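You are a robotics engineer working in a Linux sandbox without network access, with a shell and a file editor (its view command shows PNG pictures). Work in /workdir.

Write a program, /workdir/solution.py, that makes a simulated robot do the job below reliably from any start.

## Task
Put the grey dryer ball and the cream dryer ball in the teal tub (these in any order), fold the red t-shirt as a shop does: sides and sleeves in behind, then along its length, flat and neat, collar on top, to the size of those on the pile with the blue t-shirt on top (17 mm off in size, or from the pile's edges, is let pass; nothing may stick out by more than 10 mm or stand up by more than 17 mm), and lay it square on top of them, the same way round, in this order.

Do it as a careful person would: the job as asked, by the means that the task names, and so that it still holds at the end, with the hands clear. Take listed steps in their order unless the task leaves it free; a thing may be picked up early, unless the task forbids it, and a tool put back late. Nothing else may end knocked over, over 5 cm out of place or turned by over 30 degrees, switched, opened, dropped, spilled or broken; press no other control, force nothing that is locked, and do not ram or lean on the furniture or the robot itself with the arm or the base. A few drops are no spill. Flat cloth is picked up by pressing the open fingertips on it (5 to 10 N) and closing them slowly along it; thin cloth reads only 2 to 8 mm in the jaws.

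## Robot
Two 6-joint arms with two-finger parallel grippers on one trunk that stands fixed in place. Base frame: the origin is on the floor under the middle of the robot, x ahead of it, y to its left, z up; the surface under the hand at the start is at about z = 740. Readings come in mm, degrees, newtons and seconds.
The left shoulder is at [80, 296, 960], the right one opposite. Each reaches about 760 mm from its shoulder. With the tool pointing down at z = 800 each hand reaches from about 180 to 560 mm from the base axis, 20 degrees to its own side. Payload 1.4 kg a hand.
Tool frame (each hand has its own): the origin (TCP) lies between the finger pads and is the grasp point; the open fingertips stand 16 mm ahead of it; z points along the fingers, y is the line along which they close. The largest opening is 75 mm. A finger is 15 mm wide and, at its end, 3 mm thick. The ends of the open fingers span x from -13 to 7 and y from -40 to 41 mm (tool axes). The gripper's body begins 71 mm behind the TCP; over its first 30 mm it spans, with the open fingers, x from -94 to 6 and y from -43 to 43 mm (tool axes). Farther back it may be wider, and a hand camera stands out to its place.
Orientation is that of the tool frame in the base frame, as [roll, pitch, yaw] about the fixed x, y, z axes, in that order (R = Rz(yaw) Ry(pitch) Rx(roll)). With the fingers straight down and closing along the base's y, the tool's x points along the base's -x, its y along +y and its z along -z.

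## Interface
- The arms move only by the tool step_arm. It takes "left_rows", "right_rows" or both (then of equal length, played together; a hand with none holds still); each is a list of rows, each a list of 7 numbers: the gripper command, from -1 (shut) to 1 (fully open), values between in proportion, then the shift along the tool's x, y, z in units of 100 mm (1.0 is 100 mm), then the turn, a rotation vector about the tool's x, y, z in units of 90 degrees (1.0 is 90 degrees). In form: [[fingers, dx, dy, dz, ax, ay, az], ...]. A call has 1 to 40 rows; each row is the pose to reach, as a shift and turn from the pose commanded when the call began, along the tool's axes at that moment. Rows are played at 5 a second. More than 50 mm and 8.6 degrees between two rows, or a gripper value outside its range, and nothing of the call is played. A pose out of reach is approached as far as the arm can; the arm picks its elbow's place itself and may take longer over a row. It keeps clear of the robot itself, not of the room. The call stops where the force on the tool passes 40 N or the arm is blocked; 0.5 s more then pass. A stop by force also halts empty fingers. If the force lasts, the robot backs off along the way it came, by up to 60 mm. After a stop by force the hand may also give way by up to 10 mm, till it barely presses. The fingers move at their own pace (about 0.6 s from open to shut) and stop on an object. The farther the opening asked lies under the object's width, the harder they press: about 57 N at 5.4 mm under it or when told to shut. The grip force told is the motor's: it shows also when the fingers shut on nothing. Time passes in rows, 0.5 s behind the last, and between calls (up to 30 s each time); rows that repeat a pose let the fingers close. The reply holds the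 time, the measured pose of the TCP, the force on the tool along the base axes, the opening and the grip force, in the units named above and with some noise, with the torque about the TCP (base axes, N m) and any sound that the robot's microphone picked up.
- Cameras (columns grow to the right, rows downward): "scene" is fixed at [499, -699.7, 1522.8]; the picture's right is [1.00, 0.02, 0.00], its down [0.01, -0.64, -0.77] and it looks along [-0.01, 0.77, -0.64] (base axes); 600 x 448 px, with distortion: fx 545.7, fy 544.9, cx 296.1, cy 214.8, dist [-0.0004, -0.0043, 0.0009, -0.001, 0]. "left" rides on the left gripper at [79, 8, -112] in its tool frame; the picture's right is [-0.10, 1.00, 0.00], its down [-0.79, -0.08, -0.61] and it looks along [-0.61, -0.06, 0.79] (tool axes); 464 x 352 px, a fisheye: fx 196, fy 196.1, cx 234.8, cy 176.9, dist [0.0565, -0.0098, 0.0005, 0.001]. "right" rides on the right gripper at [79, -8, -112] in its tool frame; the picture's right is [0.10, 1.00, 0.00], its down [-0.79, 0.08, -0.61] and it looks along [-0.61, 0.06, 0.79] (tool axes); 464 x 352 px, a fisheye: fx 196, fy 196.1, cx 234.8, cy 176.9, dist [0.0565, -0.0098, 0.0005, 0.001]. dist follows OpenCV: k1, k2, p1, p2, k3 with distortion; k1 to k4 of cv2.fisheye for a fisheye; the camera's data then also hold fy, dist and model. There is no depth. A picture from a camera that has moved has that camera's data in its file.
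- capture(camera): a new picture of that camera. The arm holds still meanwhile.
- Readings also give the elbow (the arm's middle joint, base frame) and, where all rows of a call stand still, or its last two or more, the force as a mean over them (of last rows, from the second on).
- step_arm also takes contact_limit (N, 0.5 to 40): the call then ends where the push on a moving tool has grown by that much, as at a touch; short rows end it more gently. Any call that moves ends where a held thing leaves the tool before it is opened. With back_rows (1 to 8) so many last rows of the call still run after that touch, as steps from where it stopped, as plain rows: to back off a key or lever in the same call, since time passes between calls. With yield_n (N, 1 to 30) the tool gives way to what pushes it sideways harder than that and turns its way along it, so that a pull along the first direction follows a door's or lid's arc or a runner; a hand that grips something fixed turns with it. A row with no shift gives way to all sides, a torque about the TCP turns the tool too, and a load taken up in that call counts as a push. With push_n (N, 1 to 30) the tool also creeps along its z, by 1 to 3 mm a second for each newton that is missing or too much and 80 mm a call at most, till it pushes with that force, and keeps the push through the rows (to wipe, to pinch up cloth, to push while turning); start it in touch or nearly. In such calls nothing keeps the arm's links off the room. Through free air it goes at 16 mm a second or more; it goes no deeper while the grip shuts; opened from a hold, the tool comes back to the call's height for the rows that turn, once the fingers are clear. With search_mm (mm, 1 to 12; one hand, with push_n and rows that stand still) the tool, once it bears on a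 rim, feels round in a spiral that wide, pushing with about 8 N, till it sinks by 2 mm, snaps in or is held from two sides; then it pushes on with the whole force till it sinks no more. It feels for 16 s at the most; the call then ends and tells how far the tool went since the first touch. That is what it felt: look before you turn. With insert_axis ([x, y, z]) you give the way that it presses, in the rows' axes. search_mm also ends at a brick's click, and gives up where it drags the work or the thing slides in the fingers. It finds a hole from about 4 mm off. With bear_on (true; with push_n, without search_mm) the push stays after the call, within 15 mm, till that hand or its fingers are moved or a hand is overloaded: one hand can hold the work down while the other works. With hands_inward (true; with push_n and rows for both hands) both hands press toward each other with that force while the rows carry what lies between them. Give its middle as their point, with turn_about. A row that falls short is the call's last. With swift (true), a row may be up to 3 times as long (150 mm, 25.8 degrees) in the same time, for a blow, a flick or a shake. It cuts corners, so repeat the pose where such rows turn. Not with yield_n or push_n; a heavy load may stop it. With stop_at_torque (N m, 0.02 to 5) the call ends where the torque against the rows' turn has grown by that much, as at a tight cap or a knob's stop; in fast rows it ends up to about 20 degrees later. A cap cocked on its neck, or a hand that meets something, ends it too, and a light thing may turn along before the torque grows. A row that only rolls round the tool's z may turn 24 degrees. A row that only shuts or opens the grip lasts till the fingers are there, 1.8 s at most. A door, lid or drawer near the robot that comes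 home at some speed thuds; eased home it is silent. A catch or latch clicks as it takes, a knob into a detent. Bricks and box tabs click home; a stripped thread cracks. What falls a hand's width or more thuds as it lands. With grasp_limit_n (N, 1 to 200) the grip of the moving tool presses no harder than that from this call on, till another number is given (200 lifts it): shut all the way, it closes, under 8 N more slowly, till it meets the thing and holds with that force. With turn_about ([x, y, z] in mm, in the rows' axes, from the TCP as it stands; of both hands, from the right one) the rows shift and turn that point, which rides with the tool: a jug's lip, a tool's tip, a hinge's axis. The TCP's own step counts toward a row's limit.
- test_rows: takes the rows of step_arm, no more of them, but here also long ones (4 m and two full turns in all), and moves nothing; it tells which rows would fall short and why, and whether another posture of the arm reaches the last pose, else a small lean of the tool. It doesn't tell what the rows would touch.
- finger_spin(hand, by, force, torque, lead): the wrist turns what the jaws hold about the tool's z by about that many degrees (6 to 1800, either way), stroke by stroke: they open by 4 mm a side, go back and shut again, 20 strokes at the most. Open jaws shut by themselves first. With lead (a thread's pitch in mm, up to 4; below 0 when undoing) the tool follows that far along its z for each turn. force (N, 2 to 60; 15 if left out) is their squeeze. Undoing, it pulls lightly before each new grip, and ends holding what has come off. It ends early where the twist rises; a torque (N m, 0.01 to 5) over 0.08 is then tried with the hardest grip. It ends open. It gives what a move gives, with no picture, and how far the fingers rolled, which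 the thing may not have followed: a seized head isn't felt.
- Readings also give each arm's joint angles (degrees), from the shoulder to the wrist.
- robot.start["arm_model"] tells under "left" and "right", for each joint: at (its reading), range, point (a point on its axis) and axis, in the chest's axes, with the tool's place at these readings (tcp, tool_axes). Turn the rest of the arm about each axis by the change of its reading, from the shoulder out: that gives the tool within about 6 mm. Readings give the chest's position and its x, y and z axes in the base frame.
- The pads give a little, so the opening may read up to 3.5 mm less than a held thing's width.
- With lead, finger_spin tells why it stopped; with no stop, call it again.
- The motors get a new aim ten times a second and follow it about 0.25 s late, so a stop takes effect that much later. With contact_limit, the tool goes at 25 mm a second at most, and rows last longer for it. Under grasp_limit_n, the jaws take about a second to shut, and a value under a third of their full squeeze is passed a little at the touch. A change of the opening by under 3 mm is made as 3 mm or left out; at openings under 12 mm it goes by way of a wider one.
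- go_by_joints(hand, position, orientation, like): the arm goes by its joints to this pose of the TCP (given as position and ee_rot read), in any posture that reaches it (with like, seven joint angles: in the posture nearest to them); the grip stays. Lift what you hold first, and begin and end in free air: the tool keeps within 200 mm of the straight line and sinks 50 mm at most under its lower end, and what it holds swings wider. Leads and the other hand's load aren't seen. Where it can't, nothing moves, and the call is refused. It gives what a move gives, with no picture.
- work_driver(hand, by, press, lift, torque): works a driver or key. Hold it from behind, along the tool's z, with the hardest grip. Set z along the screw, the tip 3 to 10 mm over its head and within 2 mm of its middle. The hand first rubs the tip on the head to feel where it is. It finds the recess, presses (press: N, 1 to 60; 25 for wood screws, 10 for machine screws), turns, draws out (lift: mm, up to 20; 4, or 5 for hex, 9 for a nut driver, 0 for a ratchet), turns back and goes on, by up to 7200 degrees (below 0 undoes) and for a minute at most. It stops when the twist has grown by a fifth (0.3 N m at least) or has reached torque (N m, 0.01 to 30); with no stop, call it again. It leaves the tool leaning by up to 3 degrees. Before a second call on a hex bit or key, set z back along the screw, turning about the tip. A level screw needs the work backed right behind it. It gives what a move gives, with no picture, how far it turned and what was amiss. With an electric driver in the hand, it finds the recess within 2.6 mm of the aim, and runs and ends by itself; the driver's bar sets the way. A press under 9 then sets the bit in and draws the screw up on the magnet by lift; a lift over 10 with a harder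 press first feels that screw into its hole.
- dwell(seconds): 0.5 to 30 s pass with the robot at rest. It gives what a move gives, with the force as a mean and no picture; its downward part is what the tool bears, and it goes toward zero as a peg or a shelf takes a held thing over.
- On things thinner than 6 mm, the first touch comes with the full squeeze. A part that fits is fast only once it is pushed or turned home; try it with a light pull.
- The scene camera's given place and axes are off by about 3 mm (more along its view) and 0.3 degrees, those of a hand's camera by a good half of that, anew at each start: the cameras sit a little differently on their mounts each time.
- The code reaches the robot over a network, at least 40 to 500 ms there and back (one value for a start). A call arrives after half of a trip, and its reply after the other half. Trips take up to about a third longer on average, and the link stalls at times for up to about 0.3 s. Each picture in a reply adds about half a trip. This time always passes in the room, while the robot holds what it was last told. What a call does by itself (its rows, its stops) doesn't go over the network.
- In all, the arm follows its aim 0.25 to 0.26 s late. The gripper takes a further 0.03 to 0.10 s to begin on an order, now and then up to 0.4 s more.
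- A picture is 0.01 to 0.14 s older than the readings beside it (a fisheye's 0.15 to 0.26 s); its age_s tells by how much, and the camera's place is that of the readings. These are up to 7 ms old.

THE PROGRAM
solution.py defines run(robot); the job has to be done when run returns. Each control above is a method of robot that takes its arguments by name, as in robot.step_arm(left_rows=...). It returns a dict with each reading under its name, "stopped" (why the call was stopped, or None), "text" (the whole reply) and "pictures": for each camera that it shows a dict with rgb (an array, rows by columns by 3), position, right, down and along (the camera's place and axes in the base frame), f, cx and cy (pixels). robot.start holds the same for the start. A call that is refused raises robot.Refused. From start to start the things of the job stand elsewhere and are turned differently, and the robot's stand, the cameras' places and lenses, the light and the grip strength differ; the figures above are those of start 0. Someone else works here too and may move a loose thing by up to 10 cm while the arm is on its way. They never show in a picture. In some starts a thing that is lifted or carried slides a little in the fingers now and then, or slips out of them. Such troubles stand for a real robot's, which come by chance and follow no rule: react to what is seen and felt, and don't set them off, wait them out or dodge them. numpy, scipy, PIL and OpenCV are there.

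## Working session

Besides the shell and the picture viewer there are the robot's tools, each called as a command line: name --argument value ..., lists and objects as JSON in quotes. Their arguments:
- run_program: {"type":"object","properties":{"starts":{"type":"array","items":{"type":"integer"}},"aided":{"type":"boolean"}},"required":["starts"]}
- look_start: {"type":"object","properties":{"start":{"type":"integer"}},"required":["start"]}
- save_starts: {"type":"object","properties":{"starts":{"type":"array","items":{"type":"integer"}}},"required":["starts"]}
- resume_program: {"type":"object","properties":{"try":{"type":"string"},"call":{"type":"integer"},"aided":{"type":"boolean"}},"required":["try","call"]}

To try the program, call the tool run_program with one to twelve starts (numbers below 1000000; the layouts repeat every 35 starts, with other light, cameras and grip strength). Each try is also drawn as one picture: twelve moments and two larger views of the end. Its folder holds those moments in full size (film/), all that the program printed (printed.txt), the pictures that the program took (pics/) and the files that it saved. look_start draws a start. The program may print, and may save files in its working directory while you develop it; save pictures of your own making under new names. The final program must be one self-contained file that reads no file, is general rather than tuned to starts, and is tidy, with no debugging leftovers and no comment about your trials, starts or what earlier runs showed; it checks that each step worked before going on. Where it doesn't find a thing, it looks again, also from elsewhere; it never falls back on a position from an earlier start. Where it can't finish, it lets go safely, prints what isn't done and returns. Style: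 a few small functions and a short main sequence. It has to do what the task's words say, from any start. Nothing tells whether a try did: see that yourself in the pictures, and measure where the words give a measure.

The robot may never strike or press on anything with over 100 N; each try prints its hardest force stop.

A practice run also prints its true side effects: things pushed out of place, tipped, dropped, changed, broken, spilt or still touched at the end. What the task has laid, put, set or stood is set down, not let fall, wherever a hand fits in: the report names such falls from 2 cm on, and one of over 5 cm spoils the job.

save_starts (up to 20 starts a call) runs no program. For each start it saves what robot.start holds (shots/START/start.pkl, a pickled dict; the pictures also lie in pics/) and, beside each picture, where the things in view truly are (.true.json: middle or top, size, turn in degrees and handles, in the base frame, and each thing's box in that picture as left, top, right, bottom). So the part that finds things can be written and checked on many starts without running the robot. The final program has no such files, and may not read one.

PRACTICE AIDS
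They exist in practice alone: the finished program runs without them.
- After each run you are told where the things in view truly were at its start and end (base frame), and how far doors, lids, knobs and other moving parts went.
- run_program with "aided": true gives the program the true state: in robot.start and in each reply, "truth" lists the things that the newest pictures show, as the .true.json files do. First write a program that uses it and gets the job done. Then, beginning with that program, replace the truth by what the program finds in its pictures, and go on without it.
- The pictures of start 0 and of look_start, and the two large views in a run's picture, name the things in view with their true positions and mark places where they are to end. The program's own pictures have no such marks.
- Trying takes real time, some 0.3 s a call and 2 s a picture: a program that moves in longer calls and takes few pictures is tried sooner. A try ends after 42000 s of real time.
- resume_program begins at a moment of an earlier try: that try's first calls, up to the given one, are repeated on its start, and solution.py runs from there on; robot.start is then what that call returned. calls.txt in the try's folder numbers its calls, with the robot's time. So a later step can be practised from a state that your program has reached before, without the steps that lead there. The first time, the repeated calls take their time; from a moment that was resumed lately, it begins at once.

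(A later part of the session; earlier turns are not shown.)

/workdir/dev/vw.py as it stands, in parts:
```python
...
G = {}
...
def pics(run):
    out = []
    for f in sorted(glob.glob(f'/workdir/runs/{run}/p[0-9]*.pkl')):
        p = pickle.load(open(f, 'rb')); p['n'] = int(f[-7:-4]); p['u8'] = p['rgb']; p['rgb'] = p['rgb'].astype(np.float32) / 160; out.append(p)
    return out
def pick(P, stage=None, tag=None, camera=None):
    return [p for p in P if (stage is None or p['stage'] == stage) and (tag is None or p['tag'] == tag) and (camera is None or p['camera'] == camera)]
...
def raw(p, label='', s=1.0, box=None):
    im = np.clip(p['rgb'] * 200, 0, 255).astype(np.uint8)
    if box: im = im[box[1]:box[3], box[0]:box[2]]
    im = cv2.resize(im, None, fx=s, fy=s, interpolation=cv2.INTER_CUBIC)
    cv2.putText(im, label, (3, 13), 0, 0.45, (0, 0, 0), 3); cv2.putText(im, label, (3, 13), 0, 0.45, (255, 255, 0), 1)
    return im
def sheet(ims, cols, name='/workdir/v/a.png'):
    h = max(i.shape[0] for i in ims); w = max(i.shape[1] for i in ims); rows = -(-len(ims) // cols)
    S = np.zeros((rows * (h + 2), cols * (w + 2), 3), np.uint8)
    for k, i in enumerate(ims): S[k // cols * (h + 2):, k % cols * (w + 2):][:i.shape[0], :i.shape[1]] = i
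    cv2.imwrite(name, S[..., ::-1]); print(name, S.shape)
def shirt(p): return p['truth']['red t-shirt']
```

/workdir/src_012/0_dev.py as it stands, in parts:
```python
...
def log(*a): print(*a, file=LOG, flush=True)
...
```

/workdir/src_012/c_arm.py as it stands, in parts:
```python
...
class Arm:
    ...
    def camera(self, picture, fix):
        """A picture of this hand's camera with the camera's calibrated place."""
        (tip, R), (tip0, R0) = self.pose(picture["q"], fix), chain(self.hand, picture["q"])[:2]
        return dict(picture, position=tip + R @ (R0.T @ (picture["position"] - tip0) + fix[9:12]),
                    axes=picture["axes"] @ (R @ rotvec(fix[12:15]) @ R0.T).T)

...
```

View /workdir/v/a.png

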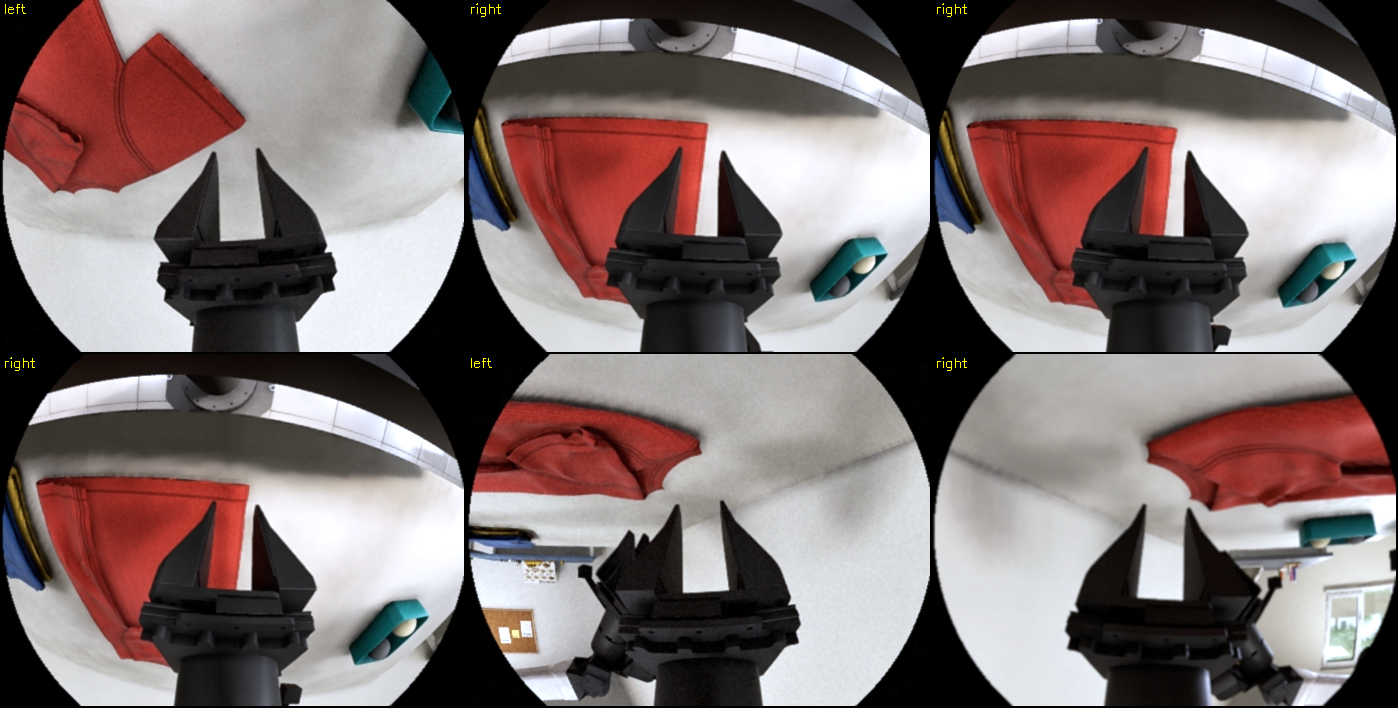

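```bash
cd /workdir && python - <<'E'
import re,glob
for f in sorted(glob.glob('runs/012_*/log.txt')):
    st='';rows=[];cur={}
    out=[]
    for l in open(f):
        if l.startswith('=='): st=l[3:].split('[')[0].strip()
        m=re.match(r'\[.*?\] pinch/play (\w) at \[(.*?)\] err \[(.*?)\] rot \[(.*?)\] F \[(.*?)\] w (.*)',l)
        if m and st.startswith('side'):
            h=m[1];p=[float(x) for x in m[2].split()];F=[float(x) for x in m[5].split()];w=float(m[6]);rot=[float(x) for x in m[4].split()]
            if p[0]<400:
                if w>20: cur[h]=(p[2],F[2])
                else: out.append(f"{st[-1]}{h} z {cur[h][0]:.1f}>{p[2]:.1f} F {cur[h][1]:.0f}>{F[2]:.0f} rx {rot[0]:.1f} w {w}")
    print(f[9:17],' | '.join(out))
E
python - <<'E'
import sys; sys.path.insert(0,'/workdir/dev')
from vw import *
ims=[]
for s in (92,87,97,90):
    P=pics(f'012_start{s}')
    for p in pick(P,'draw','lay_on_pile')[:2]+pick(P,'end','run'):
        if p['camera']=='scene': ims.append(raw(p,f'{s}',2.0,(120,130,352,306)))
        else: ims.append(raw(dict(p,rgb=p['whole'].astype(np.float32)/160),f'{s}'))
sheet(ims,3)
E
```

```text
start103 1r z 748.8>749.4 F 10>8 rx -0.1 w 2.9 | 2l z 745.1>745.4 F 7>5 rx 0.2 w 1.6
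start104 1l z 744.9>745.3 F 8>7 rx 0.8 w 2.1 | 2r z 747.7>748.6 F 10>6 rx -0.9 w 2.1
start70/ 1l z 746.0>746.5 F 9>7 rx 1.1 w 2.5 | 2r z 747.1>747.3 F 7>6 rx -0.1 w 0.0 | 2r z 747.1>746.9 F 10>9 rx 0.4 w 0.0 | 2r z 746.4>746.7 F 12>9 rx 0.6 w 2.5
start71/ 1l z 742.3>742.6 F 7>4 rx 1.1 w 2.0 | 2r z 747.3>747.4 F 9>6 rx -0.5 w 2.2
start76/ 1l z 741.9>742.2 F 8>3 rx 1.1 w 5.5 | 2r z 747.5>747.9 F 9>6 rx -0.4 w 2.1
start77/ 1l z 744.2>744.7 F 8>6 rx 0.4 w 1.9 | 2r z 747.3>747.3 F 8>7 rx -0.1 w 0.0 | 2r z 746.9>747.1 F 10>9 rx 0.3 w 0.0 | 2r z 747.1>746.6 F 11>10 rx 0.5 w 0.0
start84/ 1r z 744.1>744.4 F 10>6 rx -0.3 w 2.6 | 2l z 747.2>747.4 F 9>7 rx 0.8 w 2.3
start87/ 1r z 745.7>746.3 F 9>6 rx 0.3 w 2.7 | 2l z 743.6>743.7 F 7>6 rx 0.3 w 1.9
start90/ 1r z 746.6>746.7 F 7>7 rx -0.5 w 2.3 | 2l z 745.1>745.7 F 9>7 rx 0.3 w 2.0
start92/ 1r z 745.4>746.4 F 7>3 rx -1.8 w 0.0 | 1r z 744.7>745.6 F 9>7 rx -0.7 w 0.0 | 1r z 744.0>744.9 F 12>9 rx -0.3 w 2.0 | 2l z 747.7>748.1 F 9>7 rx 0.2 w 2.0
start97/ 1r z 746.5>746.8 F 10>7 rx -0.6 w 2.5 | 2l z 745.0>746.0 F 8>6 rx 0.3 w 2.9
start99/ 1r z 743.3>744.1 F 8>6 rx -1.6 w 1.8 | 2l z 744.8>745.0 F 7>5 rx 0.9 w 2.4
/workdir/v/a.png (1416, 1398, 3)
```

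View /workdir/v/a.png

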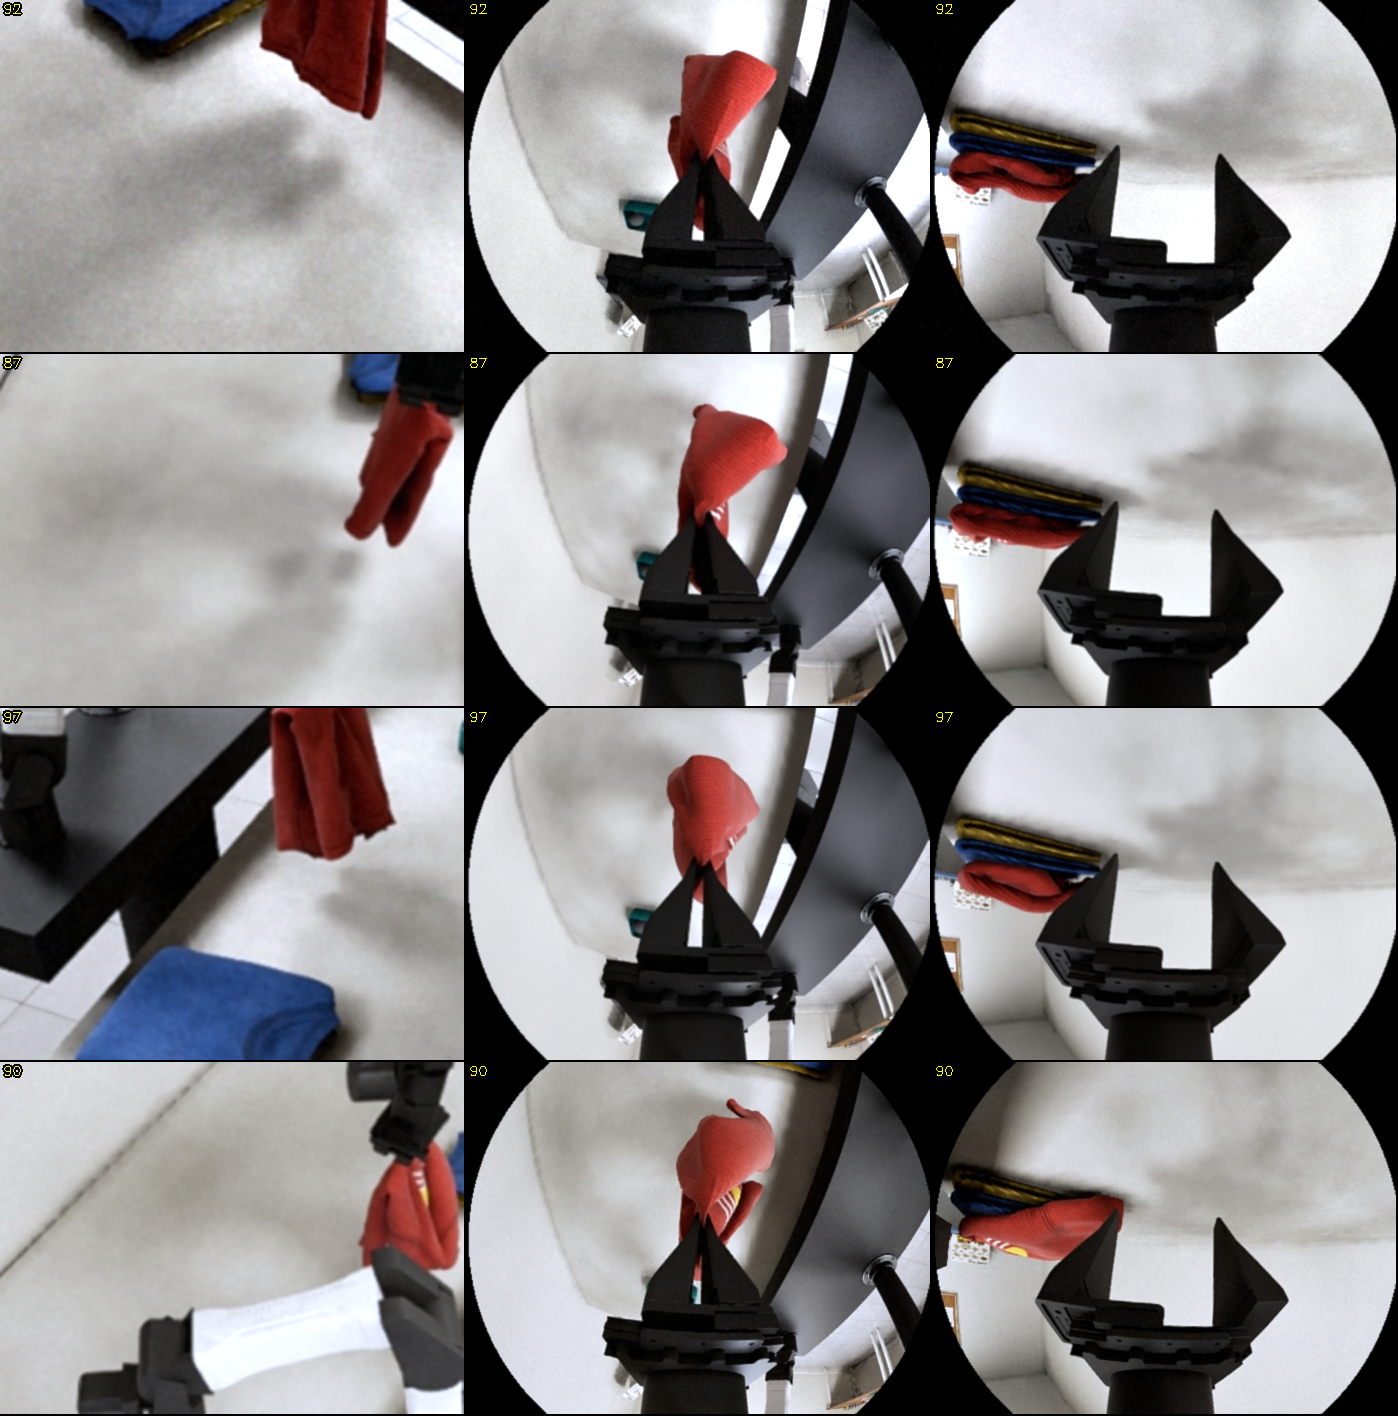

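```bash
cd /workdir && for f in runs/011_*/log.txt; do echo -n "${f:9:8} "; grep TRUTH $f | sed -E "s/TRUTH ([a-z 0-9]*) \{.*'top_z': ([0-9.]*).*/\1:\2/" | uniq | tr '\n' ' '; echo; done; sed -n '/^def turn_packet/,$p' src_011/f_fold.py; sed -n '/^BASE/,/^V = /p;/stage("length")/,$p' src_011/x2.py; python tmp/s1.py 011 35,36,68,69,41,52 length,turn,behind,draw 8
```

```text
start35/ flat:747.0 side 1:762.0 slide:762.0 side 2:763.0 centre:762.0 length:782.0 turn:783.0 behind:784.0 draw:822.0 end:822.0 
start36/ flat:747.0 flat:748.0 side 1:761.0 slide:757.0 side 2:762.0 centre:763.0 length:782.0 turn:780.0 behind:778.0 draw:818.0 end:818.0 
start41/ flat:747.0 flat:748.0 side 1:760.0 slide:760.0 side 2:761.0 centre:761.0 length:797.0 turn:795.0 behind:793.0 draw:826.0 end:826.0 
start42/ flat:747.0 flat:748.0 side 1:761.0 slide:758.0 side 2:762.0 centre:762.0 length:794.0 turn:794.0 behind:787.0 draw:831.0 end:831.0 
start49/ 
start52/ flat:747.0 flat:748.0 side 1:760.0 slide:759.0 side 2:765.0 centre:765.0 length:790.0 turn:789.0 behind:785.0 draw:823.0 end:823.0 
start55/ flat:747.0 flat:748.0 side 1:761.0 slide:760.0 side 2:765.0 centre:765.0 length:784.0 turn:783.0 behind:783.0 draw:821.0 end:821.0 
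start57/ flat:747.0 flat:748.0 side 1:760.0 slide:760.0 side 2:764.0 centre:765.0 length:781.0 turn:780.0 behind:780.0 draw:822.0 end:822.0 
start62/ flat:747.0 flat:748.0 side 1:761.0 slide:760.0 side 2:766.0 centre:764.0 
start64/ 
start68/ flat:747.0 side 1:766.0 slide:766.0 side 2:766.0 centre:767.0 length:783.0 turn:777.0 behind:778.0 draw:819.0 end:819.0 
start69/ flat:747.0 flat:748.0 side 1:759.0 slide:759.0 side 2:763.0 centre:766.0 length:784.0 turn:780.0 behind:780.0 behind:778.0 draw:819.0 end:819.0 
BASE = dict(swing=55, line=210, rise=0.93, land=24, end_yaw=112, open=46, sweep=20, spread=3, back=-10,
            far_line=92, near_line=86, side_rise=0.9, side_land=8, side_open=24, near_ahead=1,
            slide_step=26, drag=0.35, pull_force=4.5, turn_force=7, turn_x=380, over=1.03, stage_force=6, stage_u=105,
            draw_opening=36, lift=95, draw_land=22)
VARIANTS = {
    7: {}, 22: dict(side_land=20, land=34, turn_force=9), 6: dict(side_open=40, lift=115), 27: dict(side_rise=0.8, turn_force=5.5, draw_opening=28),
    34: dict(side_land=20, side_open=40, lift=82), 17: dict(side_rise=0.8, side_land=20, land=34, draw_land=32),
    0: dict(sweep=10, stage_force=4.5), 1: dict(side_land=20, turn_force=9, stage_force=8, draw_opening=28),
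    29: dict(side_open=40, rise=0.86, lift=115, draw_land=32), 14: dict(side_rise=0.8, spread=7, slide_step=40), 20: dict(side_land=20, land=34, sweep=10, lift=82), 33: dict(side_rise=0.8, side_open=40, rise=0.86, stage_u=130),
}
V = dict(BASE)
        stage("length")
        packet, size = measure_packet(rig, fold_length(rig, frame, tub, pile)); report(rig)
        stage("turn")
        pile = find_pile(rig, pile); log("TRUE pile", STATE["truth"].get("folded blue t-shirt"))
        packet, size = measure_packet(rig, turn_round(rig, packet, pile))
        stage("behind")
        for _ in range(3):
            goal = bring_behind(rig, packet, pile)
            packet, size = measure_packet(rig, goal)
            log("  OFF", local(goal, packet), packet[2] - goal[2])
            if abs(local(goal, packet)[0]) < 14 and abs(local(goal, packet)[1]) < 8 and abs(packet[2] - goal[2]) < 4:
                break
        stage("draw")
        goal = draw_onto(rig, packet, pile)
        packet, size = measure_packet(rig, goal, PILE_TOP)
        log("  OFF", local(goal, packet), packet[2] - goal[2])
        stage("end")
        for hand, p, yaw in (("right", place(pile, [10, 230], 800), -90),):
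            rig.travel({hand: rig.arm[hand].reachable(p + [0, 0, 0], attitude(yaw, 0))}, 75); rig.look(hand)
        rig.park(*SIDE); report(rig)
    except Trouble as e:
        log("TROUBLE", e); print("TROUBLE", e, STATE["tag"])
/workdir/v/a.png (996, 2480, 3)
```

View /workdir/v/a.png

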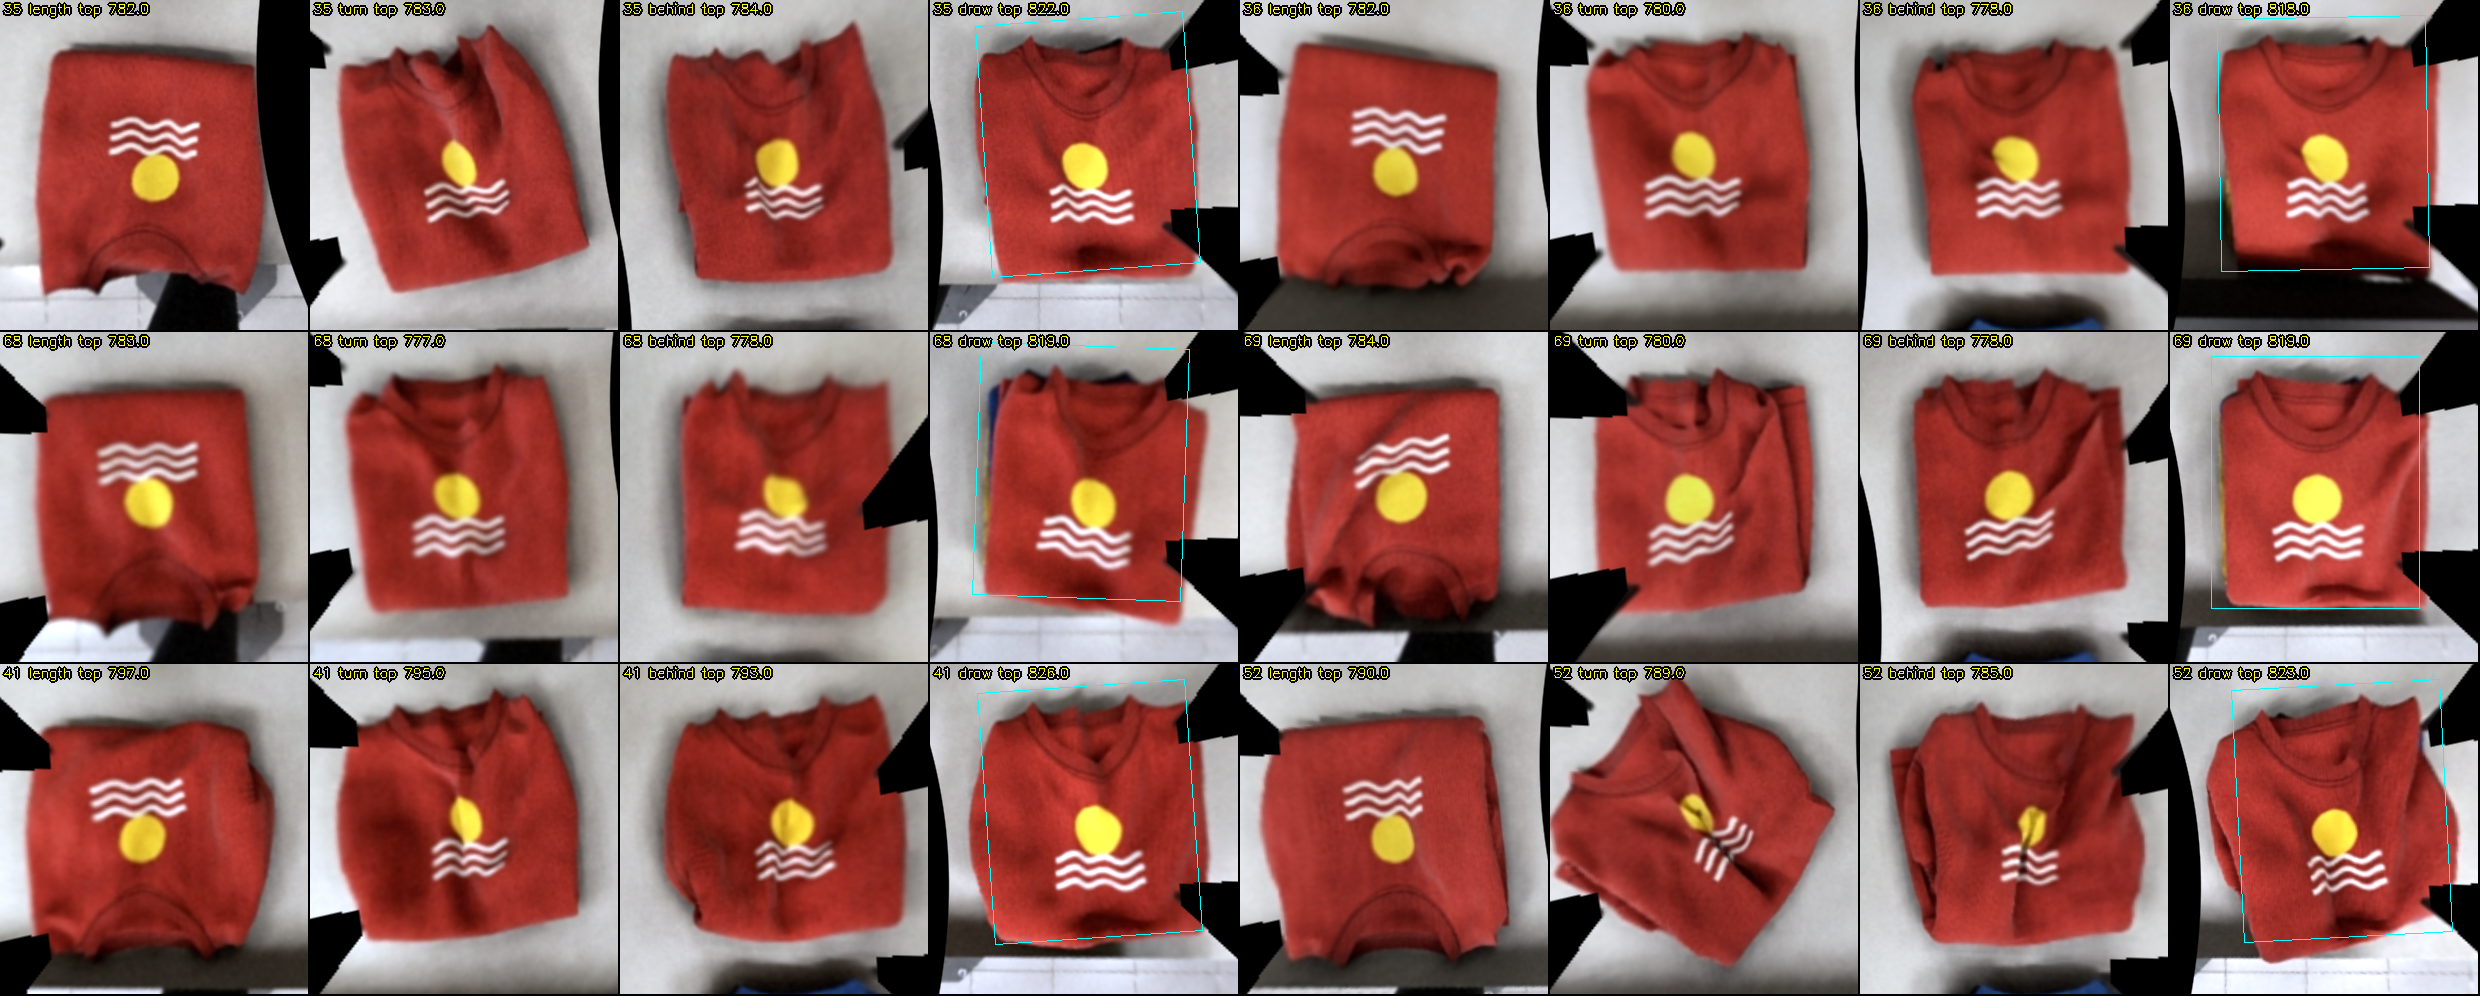

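```bash
cd /workdir && for f in runs/012_*/log.txt; do echo -n "${f:9:8} "; awk '/^== /{st=$2} /  local/{if(st=="length"||st=="draw") printf "%s", st $0}' $f | sed 's/  local//g; s/ 0\. *\]/]/g'; echo; done; grep "^cal" runs/012_start99/log.txt | cut -c1-200; sed -n '/^def bring_behind/,$p' src_011/f_fold.py; python - <<'E'
import sys; sys.path.insert(0,'/workdir/dev')
from vw import *
P=pics('012_start99'); c=pick(P,'calibrate')
sheet([raw(p,p['camera'],0.6) for p in c[2:]],6)
E
```

```text
start103 length left [-5.  -9.8 ] 140length right [-5.7 -8.5 ] 166draw right [ 0.1 -2.2 ] 252
start104 length left [-1.9 -4.2 ] 152length right [-0.7 11.1 ] 92draw right [-1.   3.6 ] 244
start70/ length left [ 0.7 -0.7 ] 152length right [0.8 7.8] 148draw right [3.4 5.2] 252
start71/ length left [ 2.5 -2.2 ] 152length right [3.1 5. ] 152draw right [2.6 3.6] 278
start76/ length left [ 2.2 -0.8 ] 148length right [0.9 6.9] 146draw right [0.6 3.8] 292
start77/ 
start84/ length left [  2.4 -11.5  ] 142length right [3.1 3.9] 148draw right [2.9 6.2] 290
start87/ length left [ 0.6 -7.3 ] 148length right [-0.1  4.  ] 150draw right [1.8 3.5] 264
start90/ length left [-4.2  2.1 ] 158length right [-7.7 -4.7 ] 160draw right [ 0.8 -3.7 ] 254
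start92/ length left [ -1.4 -18.6  ] 138length right [0.2 1.3] 148draw right [-0.2  4.2 ] 236
start97/ length left [  1.  -14.6  ] 134length right [-0.6  4.4 ] 144draw right [2.9 3.3] 250
start99/ length left [ -3.8 -13.6  ] 128length right [19.   8.4 ] 172draw right [-2.6  1.6 ] 224
cal 16 230.4 [-0.   0.   0.3  2.   1.3 -1.3  9.3 -1.8  0.4 -0.5  1.3  1.2 -0.3 -0.5 -0.1] [ 0.4  0.   1.4  2.8 -0.8  2.  21.  -2.7  3.3 -0.3  0.1  0.1  0.2 -0.1  0. ] [-1.4  2.6 -0.1]
cal 16 68.0 [-0.  -0.1  0.1  2.1  1.3 -1.3  9.2 -1.6 -0.8 -0.6  0.9  0.9 -0.3 -0.4 -0.1] [ 0.6  0.2 -0.   4.6 -1.2  2.3 21.7 -2.3 -1.1  1.   0.4  0.8  0.3 -0.5 -0. ] [-1.8  2.1 -0.1]
cal 16 53.9 [-0.  -0.   0.1  2.1  1.3 -1.3  9.2 -1.5 -0.8 -0.6  1.   0.7 -0.3 -0.4 -0.1] [ 0.6  0.2  0.1  4.4 -1.3  2.3 21.4 -2.3 -0.7  0.9  0.1  0.5  0.3 -0.4  0. ] [-1.8  2.  -0.1]
def bring_behind(rig, packet, pile):
    """Slide the folded shirt to just behind the pile."""
    start, goal = shifted(packet, V["stage_u"]), shifted(pile, PILE[0] / 2 + 32 + V["stage_u"])
    start[2] = goal[2] + (start[2] - goal[2] + 180) % 360 - 180
    beside = min(local(goal, start)[1], 225)
    slide(rig, [start] + [shifted(goal, 0, beside)] * bool(beside > 60) + [goal], {"right": ([0, 0], 0, 0)}, V["stage_force"])
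    return shifted(goal, -V["stage_u"])


def draw_onto(rig, packet, pile):
    """Take the middle of the fold and draw the shirt over the pile's far edge onto it."""
    hand, opening = "right", V["draw_opening"]
    R = rig.arm[hand].reaching(place(packet, [opening - 7, 0], TABLE + 45), packet[2] - 90, packet[2], least=6)
    held = pinch(rig, oblong(600, 900) + [300, 0], packet, {hand: ([0, 0], packet[2] + 180, R)}, opening, TABLE + 14, force=5.5)
    w, lift = held[hand][1], V["lift"]
    u0, u1 = local(pile, rig.arm[hand].tip())[0], max(-PILE[0] / 2 + 14, 188 - pile[0])
    lean = np.clip(0.7 * (place(pile, [u1, 0])[0] - 240), -32, 0)
    path = [rig.at(hand)]
    for u, z, tilt in ((u0 - 10, TABLE + 70, 12), (u0 - 40, TABLE + lift, 6), (u1 + 90, TABLE + lift, lean / 3),
                       (u1 + 0.4 * (lift - 60), TABLE + lift - 10, lean), (u1, PILE_TOP + V["draw_land"], lean)):
        path += glide(path[-1], place(pile, [u, w], z), attitude(pile[2] - 90, tilt, pile[2]), step=28)
    back = heading(pile[2] + 180)
    path = [(p, R, 0, back * np.clip((u0 - local(pile, p)[0]) / 200, 0, 1)) for p, R, _ in path[1:]]
    rig.play({hand: path[:-6]}); rig.look("scene"); rig.look(hand); path = path[-6:]  # dev
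    rig.play({hand: path})
    p, R, _ = rig.at(hand)
    rig.play({hand: [(p + 3 * UP, R, 28), (p + 6 * UP, R, 28), (p - R[:, 2] * 20 + 8 * UP, R, 28), (p - R[:, 2] * 50 + 20 * UP, R, 28)]})
    return shifted(pile, -PILE[0] / 2)
/workdir/v/a.png (639, 1680, 3)
```

View /workdir/v/a.png

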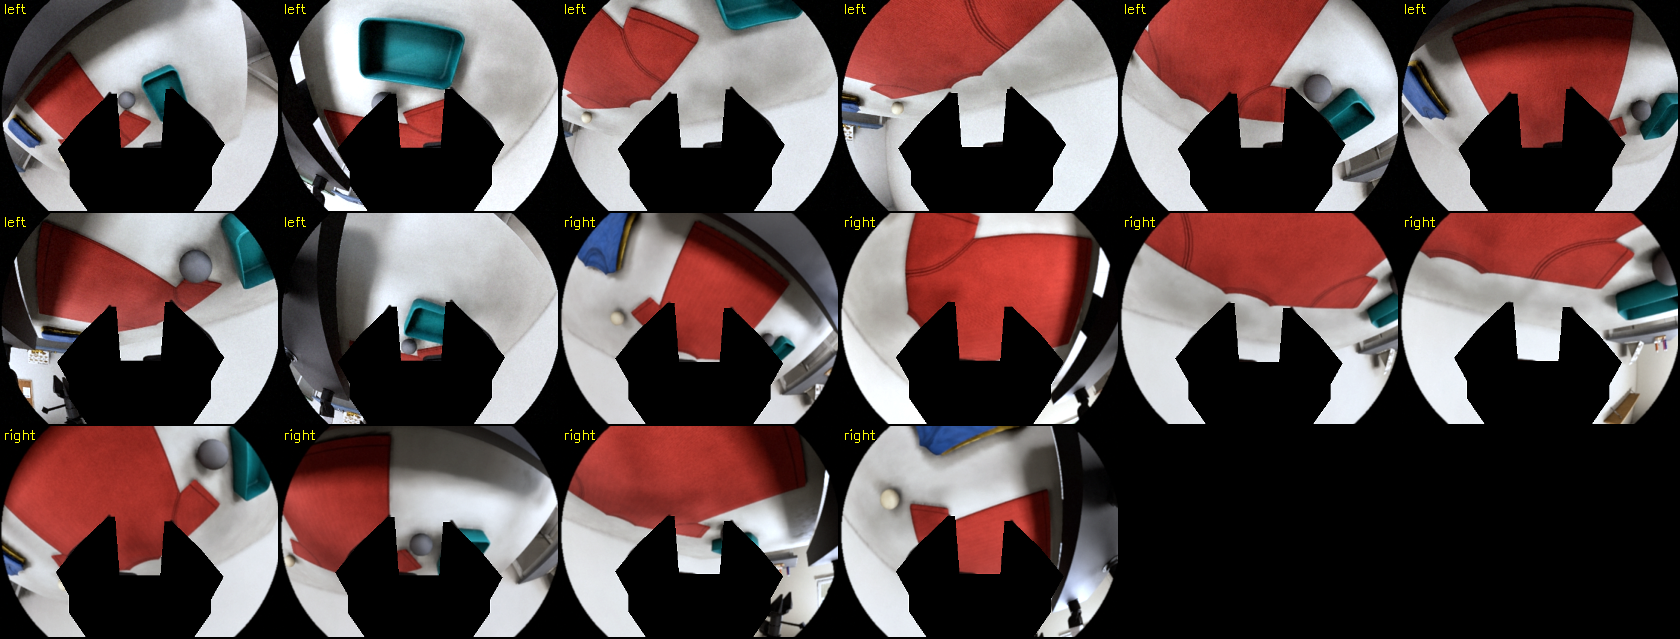

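```bash
cd /workdir && grep "^cal\|  flat" runs/012_start77/log.txt | cut -c1-220; cat > tmp/c1.py <<'E'
import sys, time; sys.path.insert(0,'/workdir/dev')
from vw import *
import types
np.set_printoptions(precision=1, suppress=True, linewidth=200)
G['log']=lambda *a: print(*a)
def rig_for(run):
    P=pics(run); c=pick(P,'calibrate')
    rig=types.SimpleNamespace(arm={})
    for h in G['SIDE']:
        a=G['Arm'].__new__(G['Arm']); a.hand=h; a.fix=np.zeros(15); a.slack=np.zeros(6); a.order=G['PARK'][h]; rig.arm[h]=a
    shots=[(rig.arm[p['camera']],p) for p in c if p['camera']!='scene']
    return rig,shots,[p for p in c if p['camera']=='scene']
if __name__=='__main__':
  for run in sys.argv[1:]:
    rig,shots,ov=rig_for(run)
    fr=G['find_flat_shirt'](*ov); fr=G['adjust'](rig,shots,fr)
    print(run, fr, np.mean(shirt(ov[0])['own_corners'][:2],0))
    ims=[]
    for a,p in shots:
        q=a.camera(p,a.fix); im=raw(p,p['camera'],1.0)
        m=G['match_rim'](q,fr)
        pts=G['project'](q,G['place'](fr,G['rim'](G['outline']())[::3,:2],743))
        for x,y in pts:
            if 0<=x<464 and 0<=y<352: im[int(y+.5)%352,int(x+.5)%464]=(0,255,0)
        if m:
            g=((G['project'](q,G['place'](fr,m[0][:,:2],743))-m[1])*m[2]).sum(1); print(a.hand,len(g),np.sqrt((g**2).mean()).round(2),np.median(abs(g)).round(2))
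        ims.append(im)
    sheet(ims,4)
E
python tmp/c1.py 012_start77
```

```text
  flat [215.3  76.7   0.1] 1462
cal 16 355.8 [  0.5   0.4   0.6  -4.    0.8   5.  -15.1  -6.5   8.7   1.   -0.   -1.7  -0.5  -0.4   0.1] [ -1.    0.6  -0.   -4.4   2.4  -3.7 -21.3  -3.2   8.5   0.2   1.7  -1.8   0.2  -0.6  -0.2] [5.1 2.5 0.1]
cal 16 157.7 [  0.5   0.5   0.2  -3.7   1.2   5.  -16.8  -8.7   6.2   1.4  -0.2  -2.5  -0.4  -0.6   0.1] [ -1.1   0.6   0.2  -4.5   2.5  -3.9 -20.1  -2.   10.    1.5   1.1  -1.4   0.2  -0.6  -0.2] [5.5 2.  0.1]
cal 16 113.3 [  0.3   0.6   0.1  -3.7   1.3   5.  -17.   -7.6   7.4   0.7   0.3  -2.   -0.4  -0.6   0. ] [ -1.1   0.7   0.2  -4.7   2.5  -3.9 -20.3  -2.4  11.3   1.4   1.1  -1.4   0.1  -0.5  -0.2] [5.  1.9 0.1]
  flat [215.3  76.7   0.1] 1464
cal 16 355.2 [  0.5   0.4   0.6  -4.    0.8   5.  -15.1  -6.5   8.7   1.   -0.1  -1.7  -0.5  -0.4   0.1] [ -1.    0.7  -0.   -4.4   2.4  -3.7 -21.3  -3.2   8.5   0.2   1.8  -1.8   0.2  -0.6  -0.2] [5.  2.5 0.1]
cal 16 157.1 [  0.5   0.5   0.2  -3.7   1.2   5.  -16.7  -8.7   6.3   1.4  -0.1  -2.5  -0.4  -0.6   0.1] [ -1.1   0.6   0.2  -4.5   2.5  -3.9 -20.1  -1.9   9.9   1.5   1.1  -1.4   0.2  -0.6  -0.2] [5.6 2.  0.1]
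cal 16 113.2 [  0.3   0.6   0.2  -3.7   1.3   5.  -17.   -7.5   7.4   0.7   0.3  -2.   -0.4  -0.6   0. ] [ -1.1   0.7   0.2  -4.7   2.5  -3.9 -20.3  -2.4  11.4   1.4   1.1  -1.4   0.1  -0.5  -0.1] [5.  1.9 0.1]
012_start77 [220.3  78.6   0.2] [225.   79.5 742. ]
left 734 1.47 1.15
left 647 1.66 0.63
left 473 0.88 0.61
left 384 1.49 0.81
left 540 3.01 2.85
left 523 1.36 1.26
left 613 0.92 0.52
left 373 1.15 0.77
right 726 1.39 0.97
right 392 1.42 0.58
right 627 0.73 0.36
right 509 0.88 0.34
right 538 1.36 1.01
right 713 0.85 0.58
right 954 1.11 0.87
right 126 0.89 0.74
/workdir/v/a.png (1416, 1864, 3)
```

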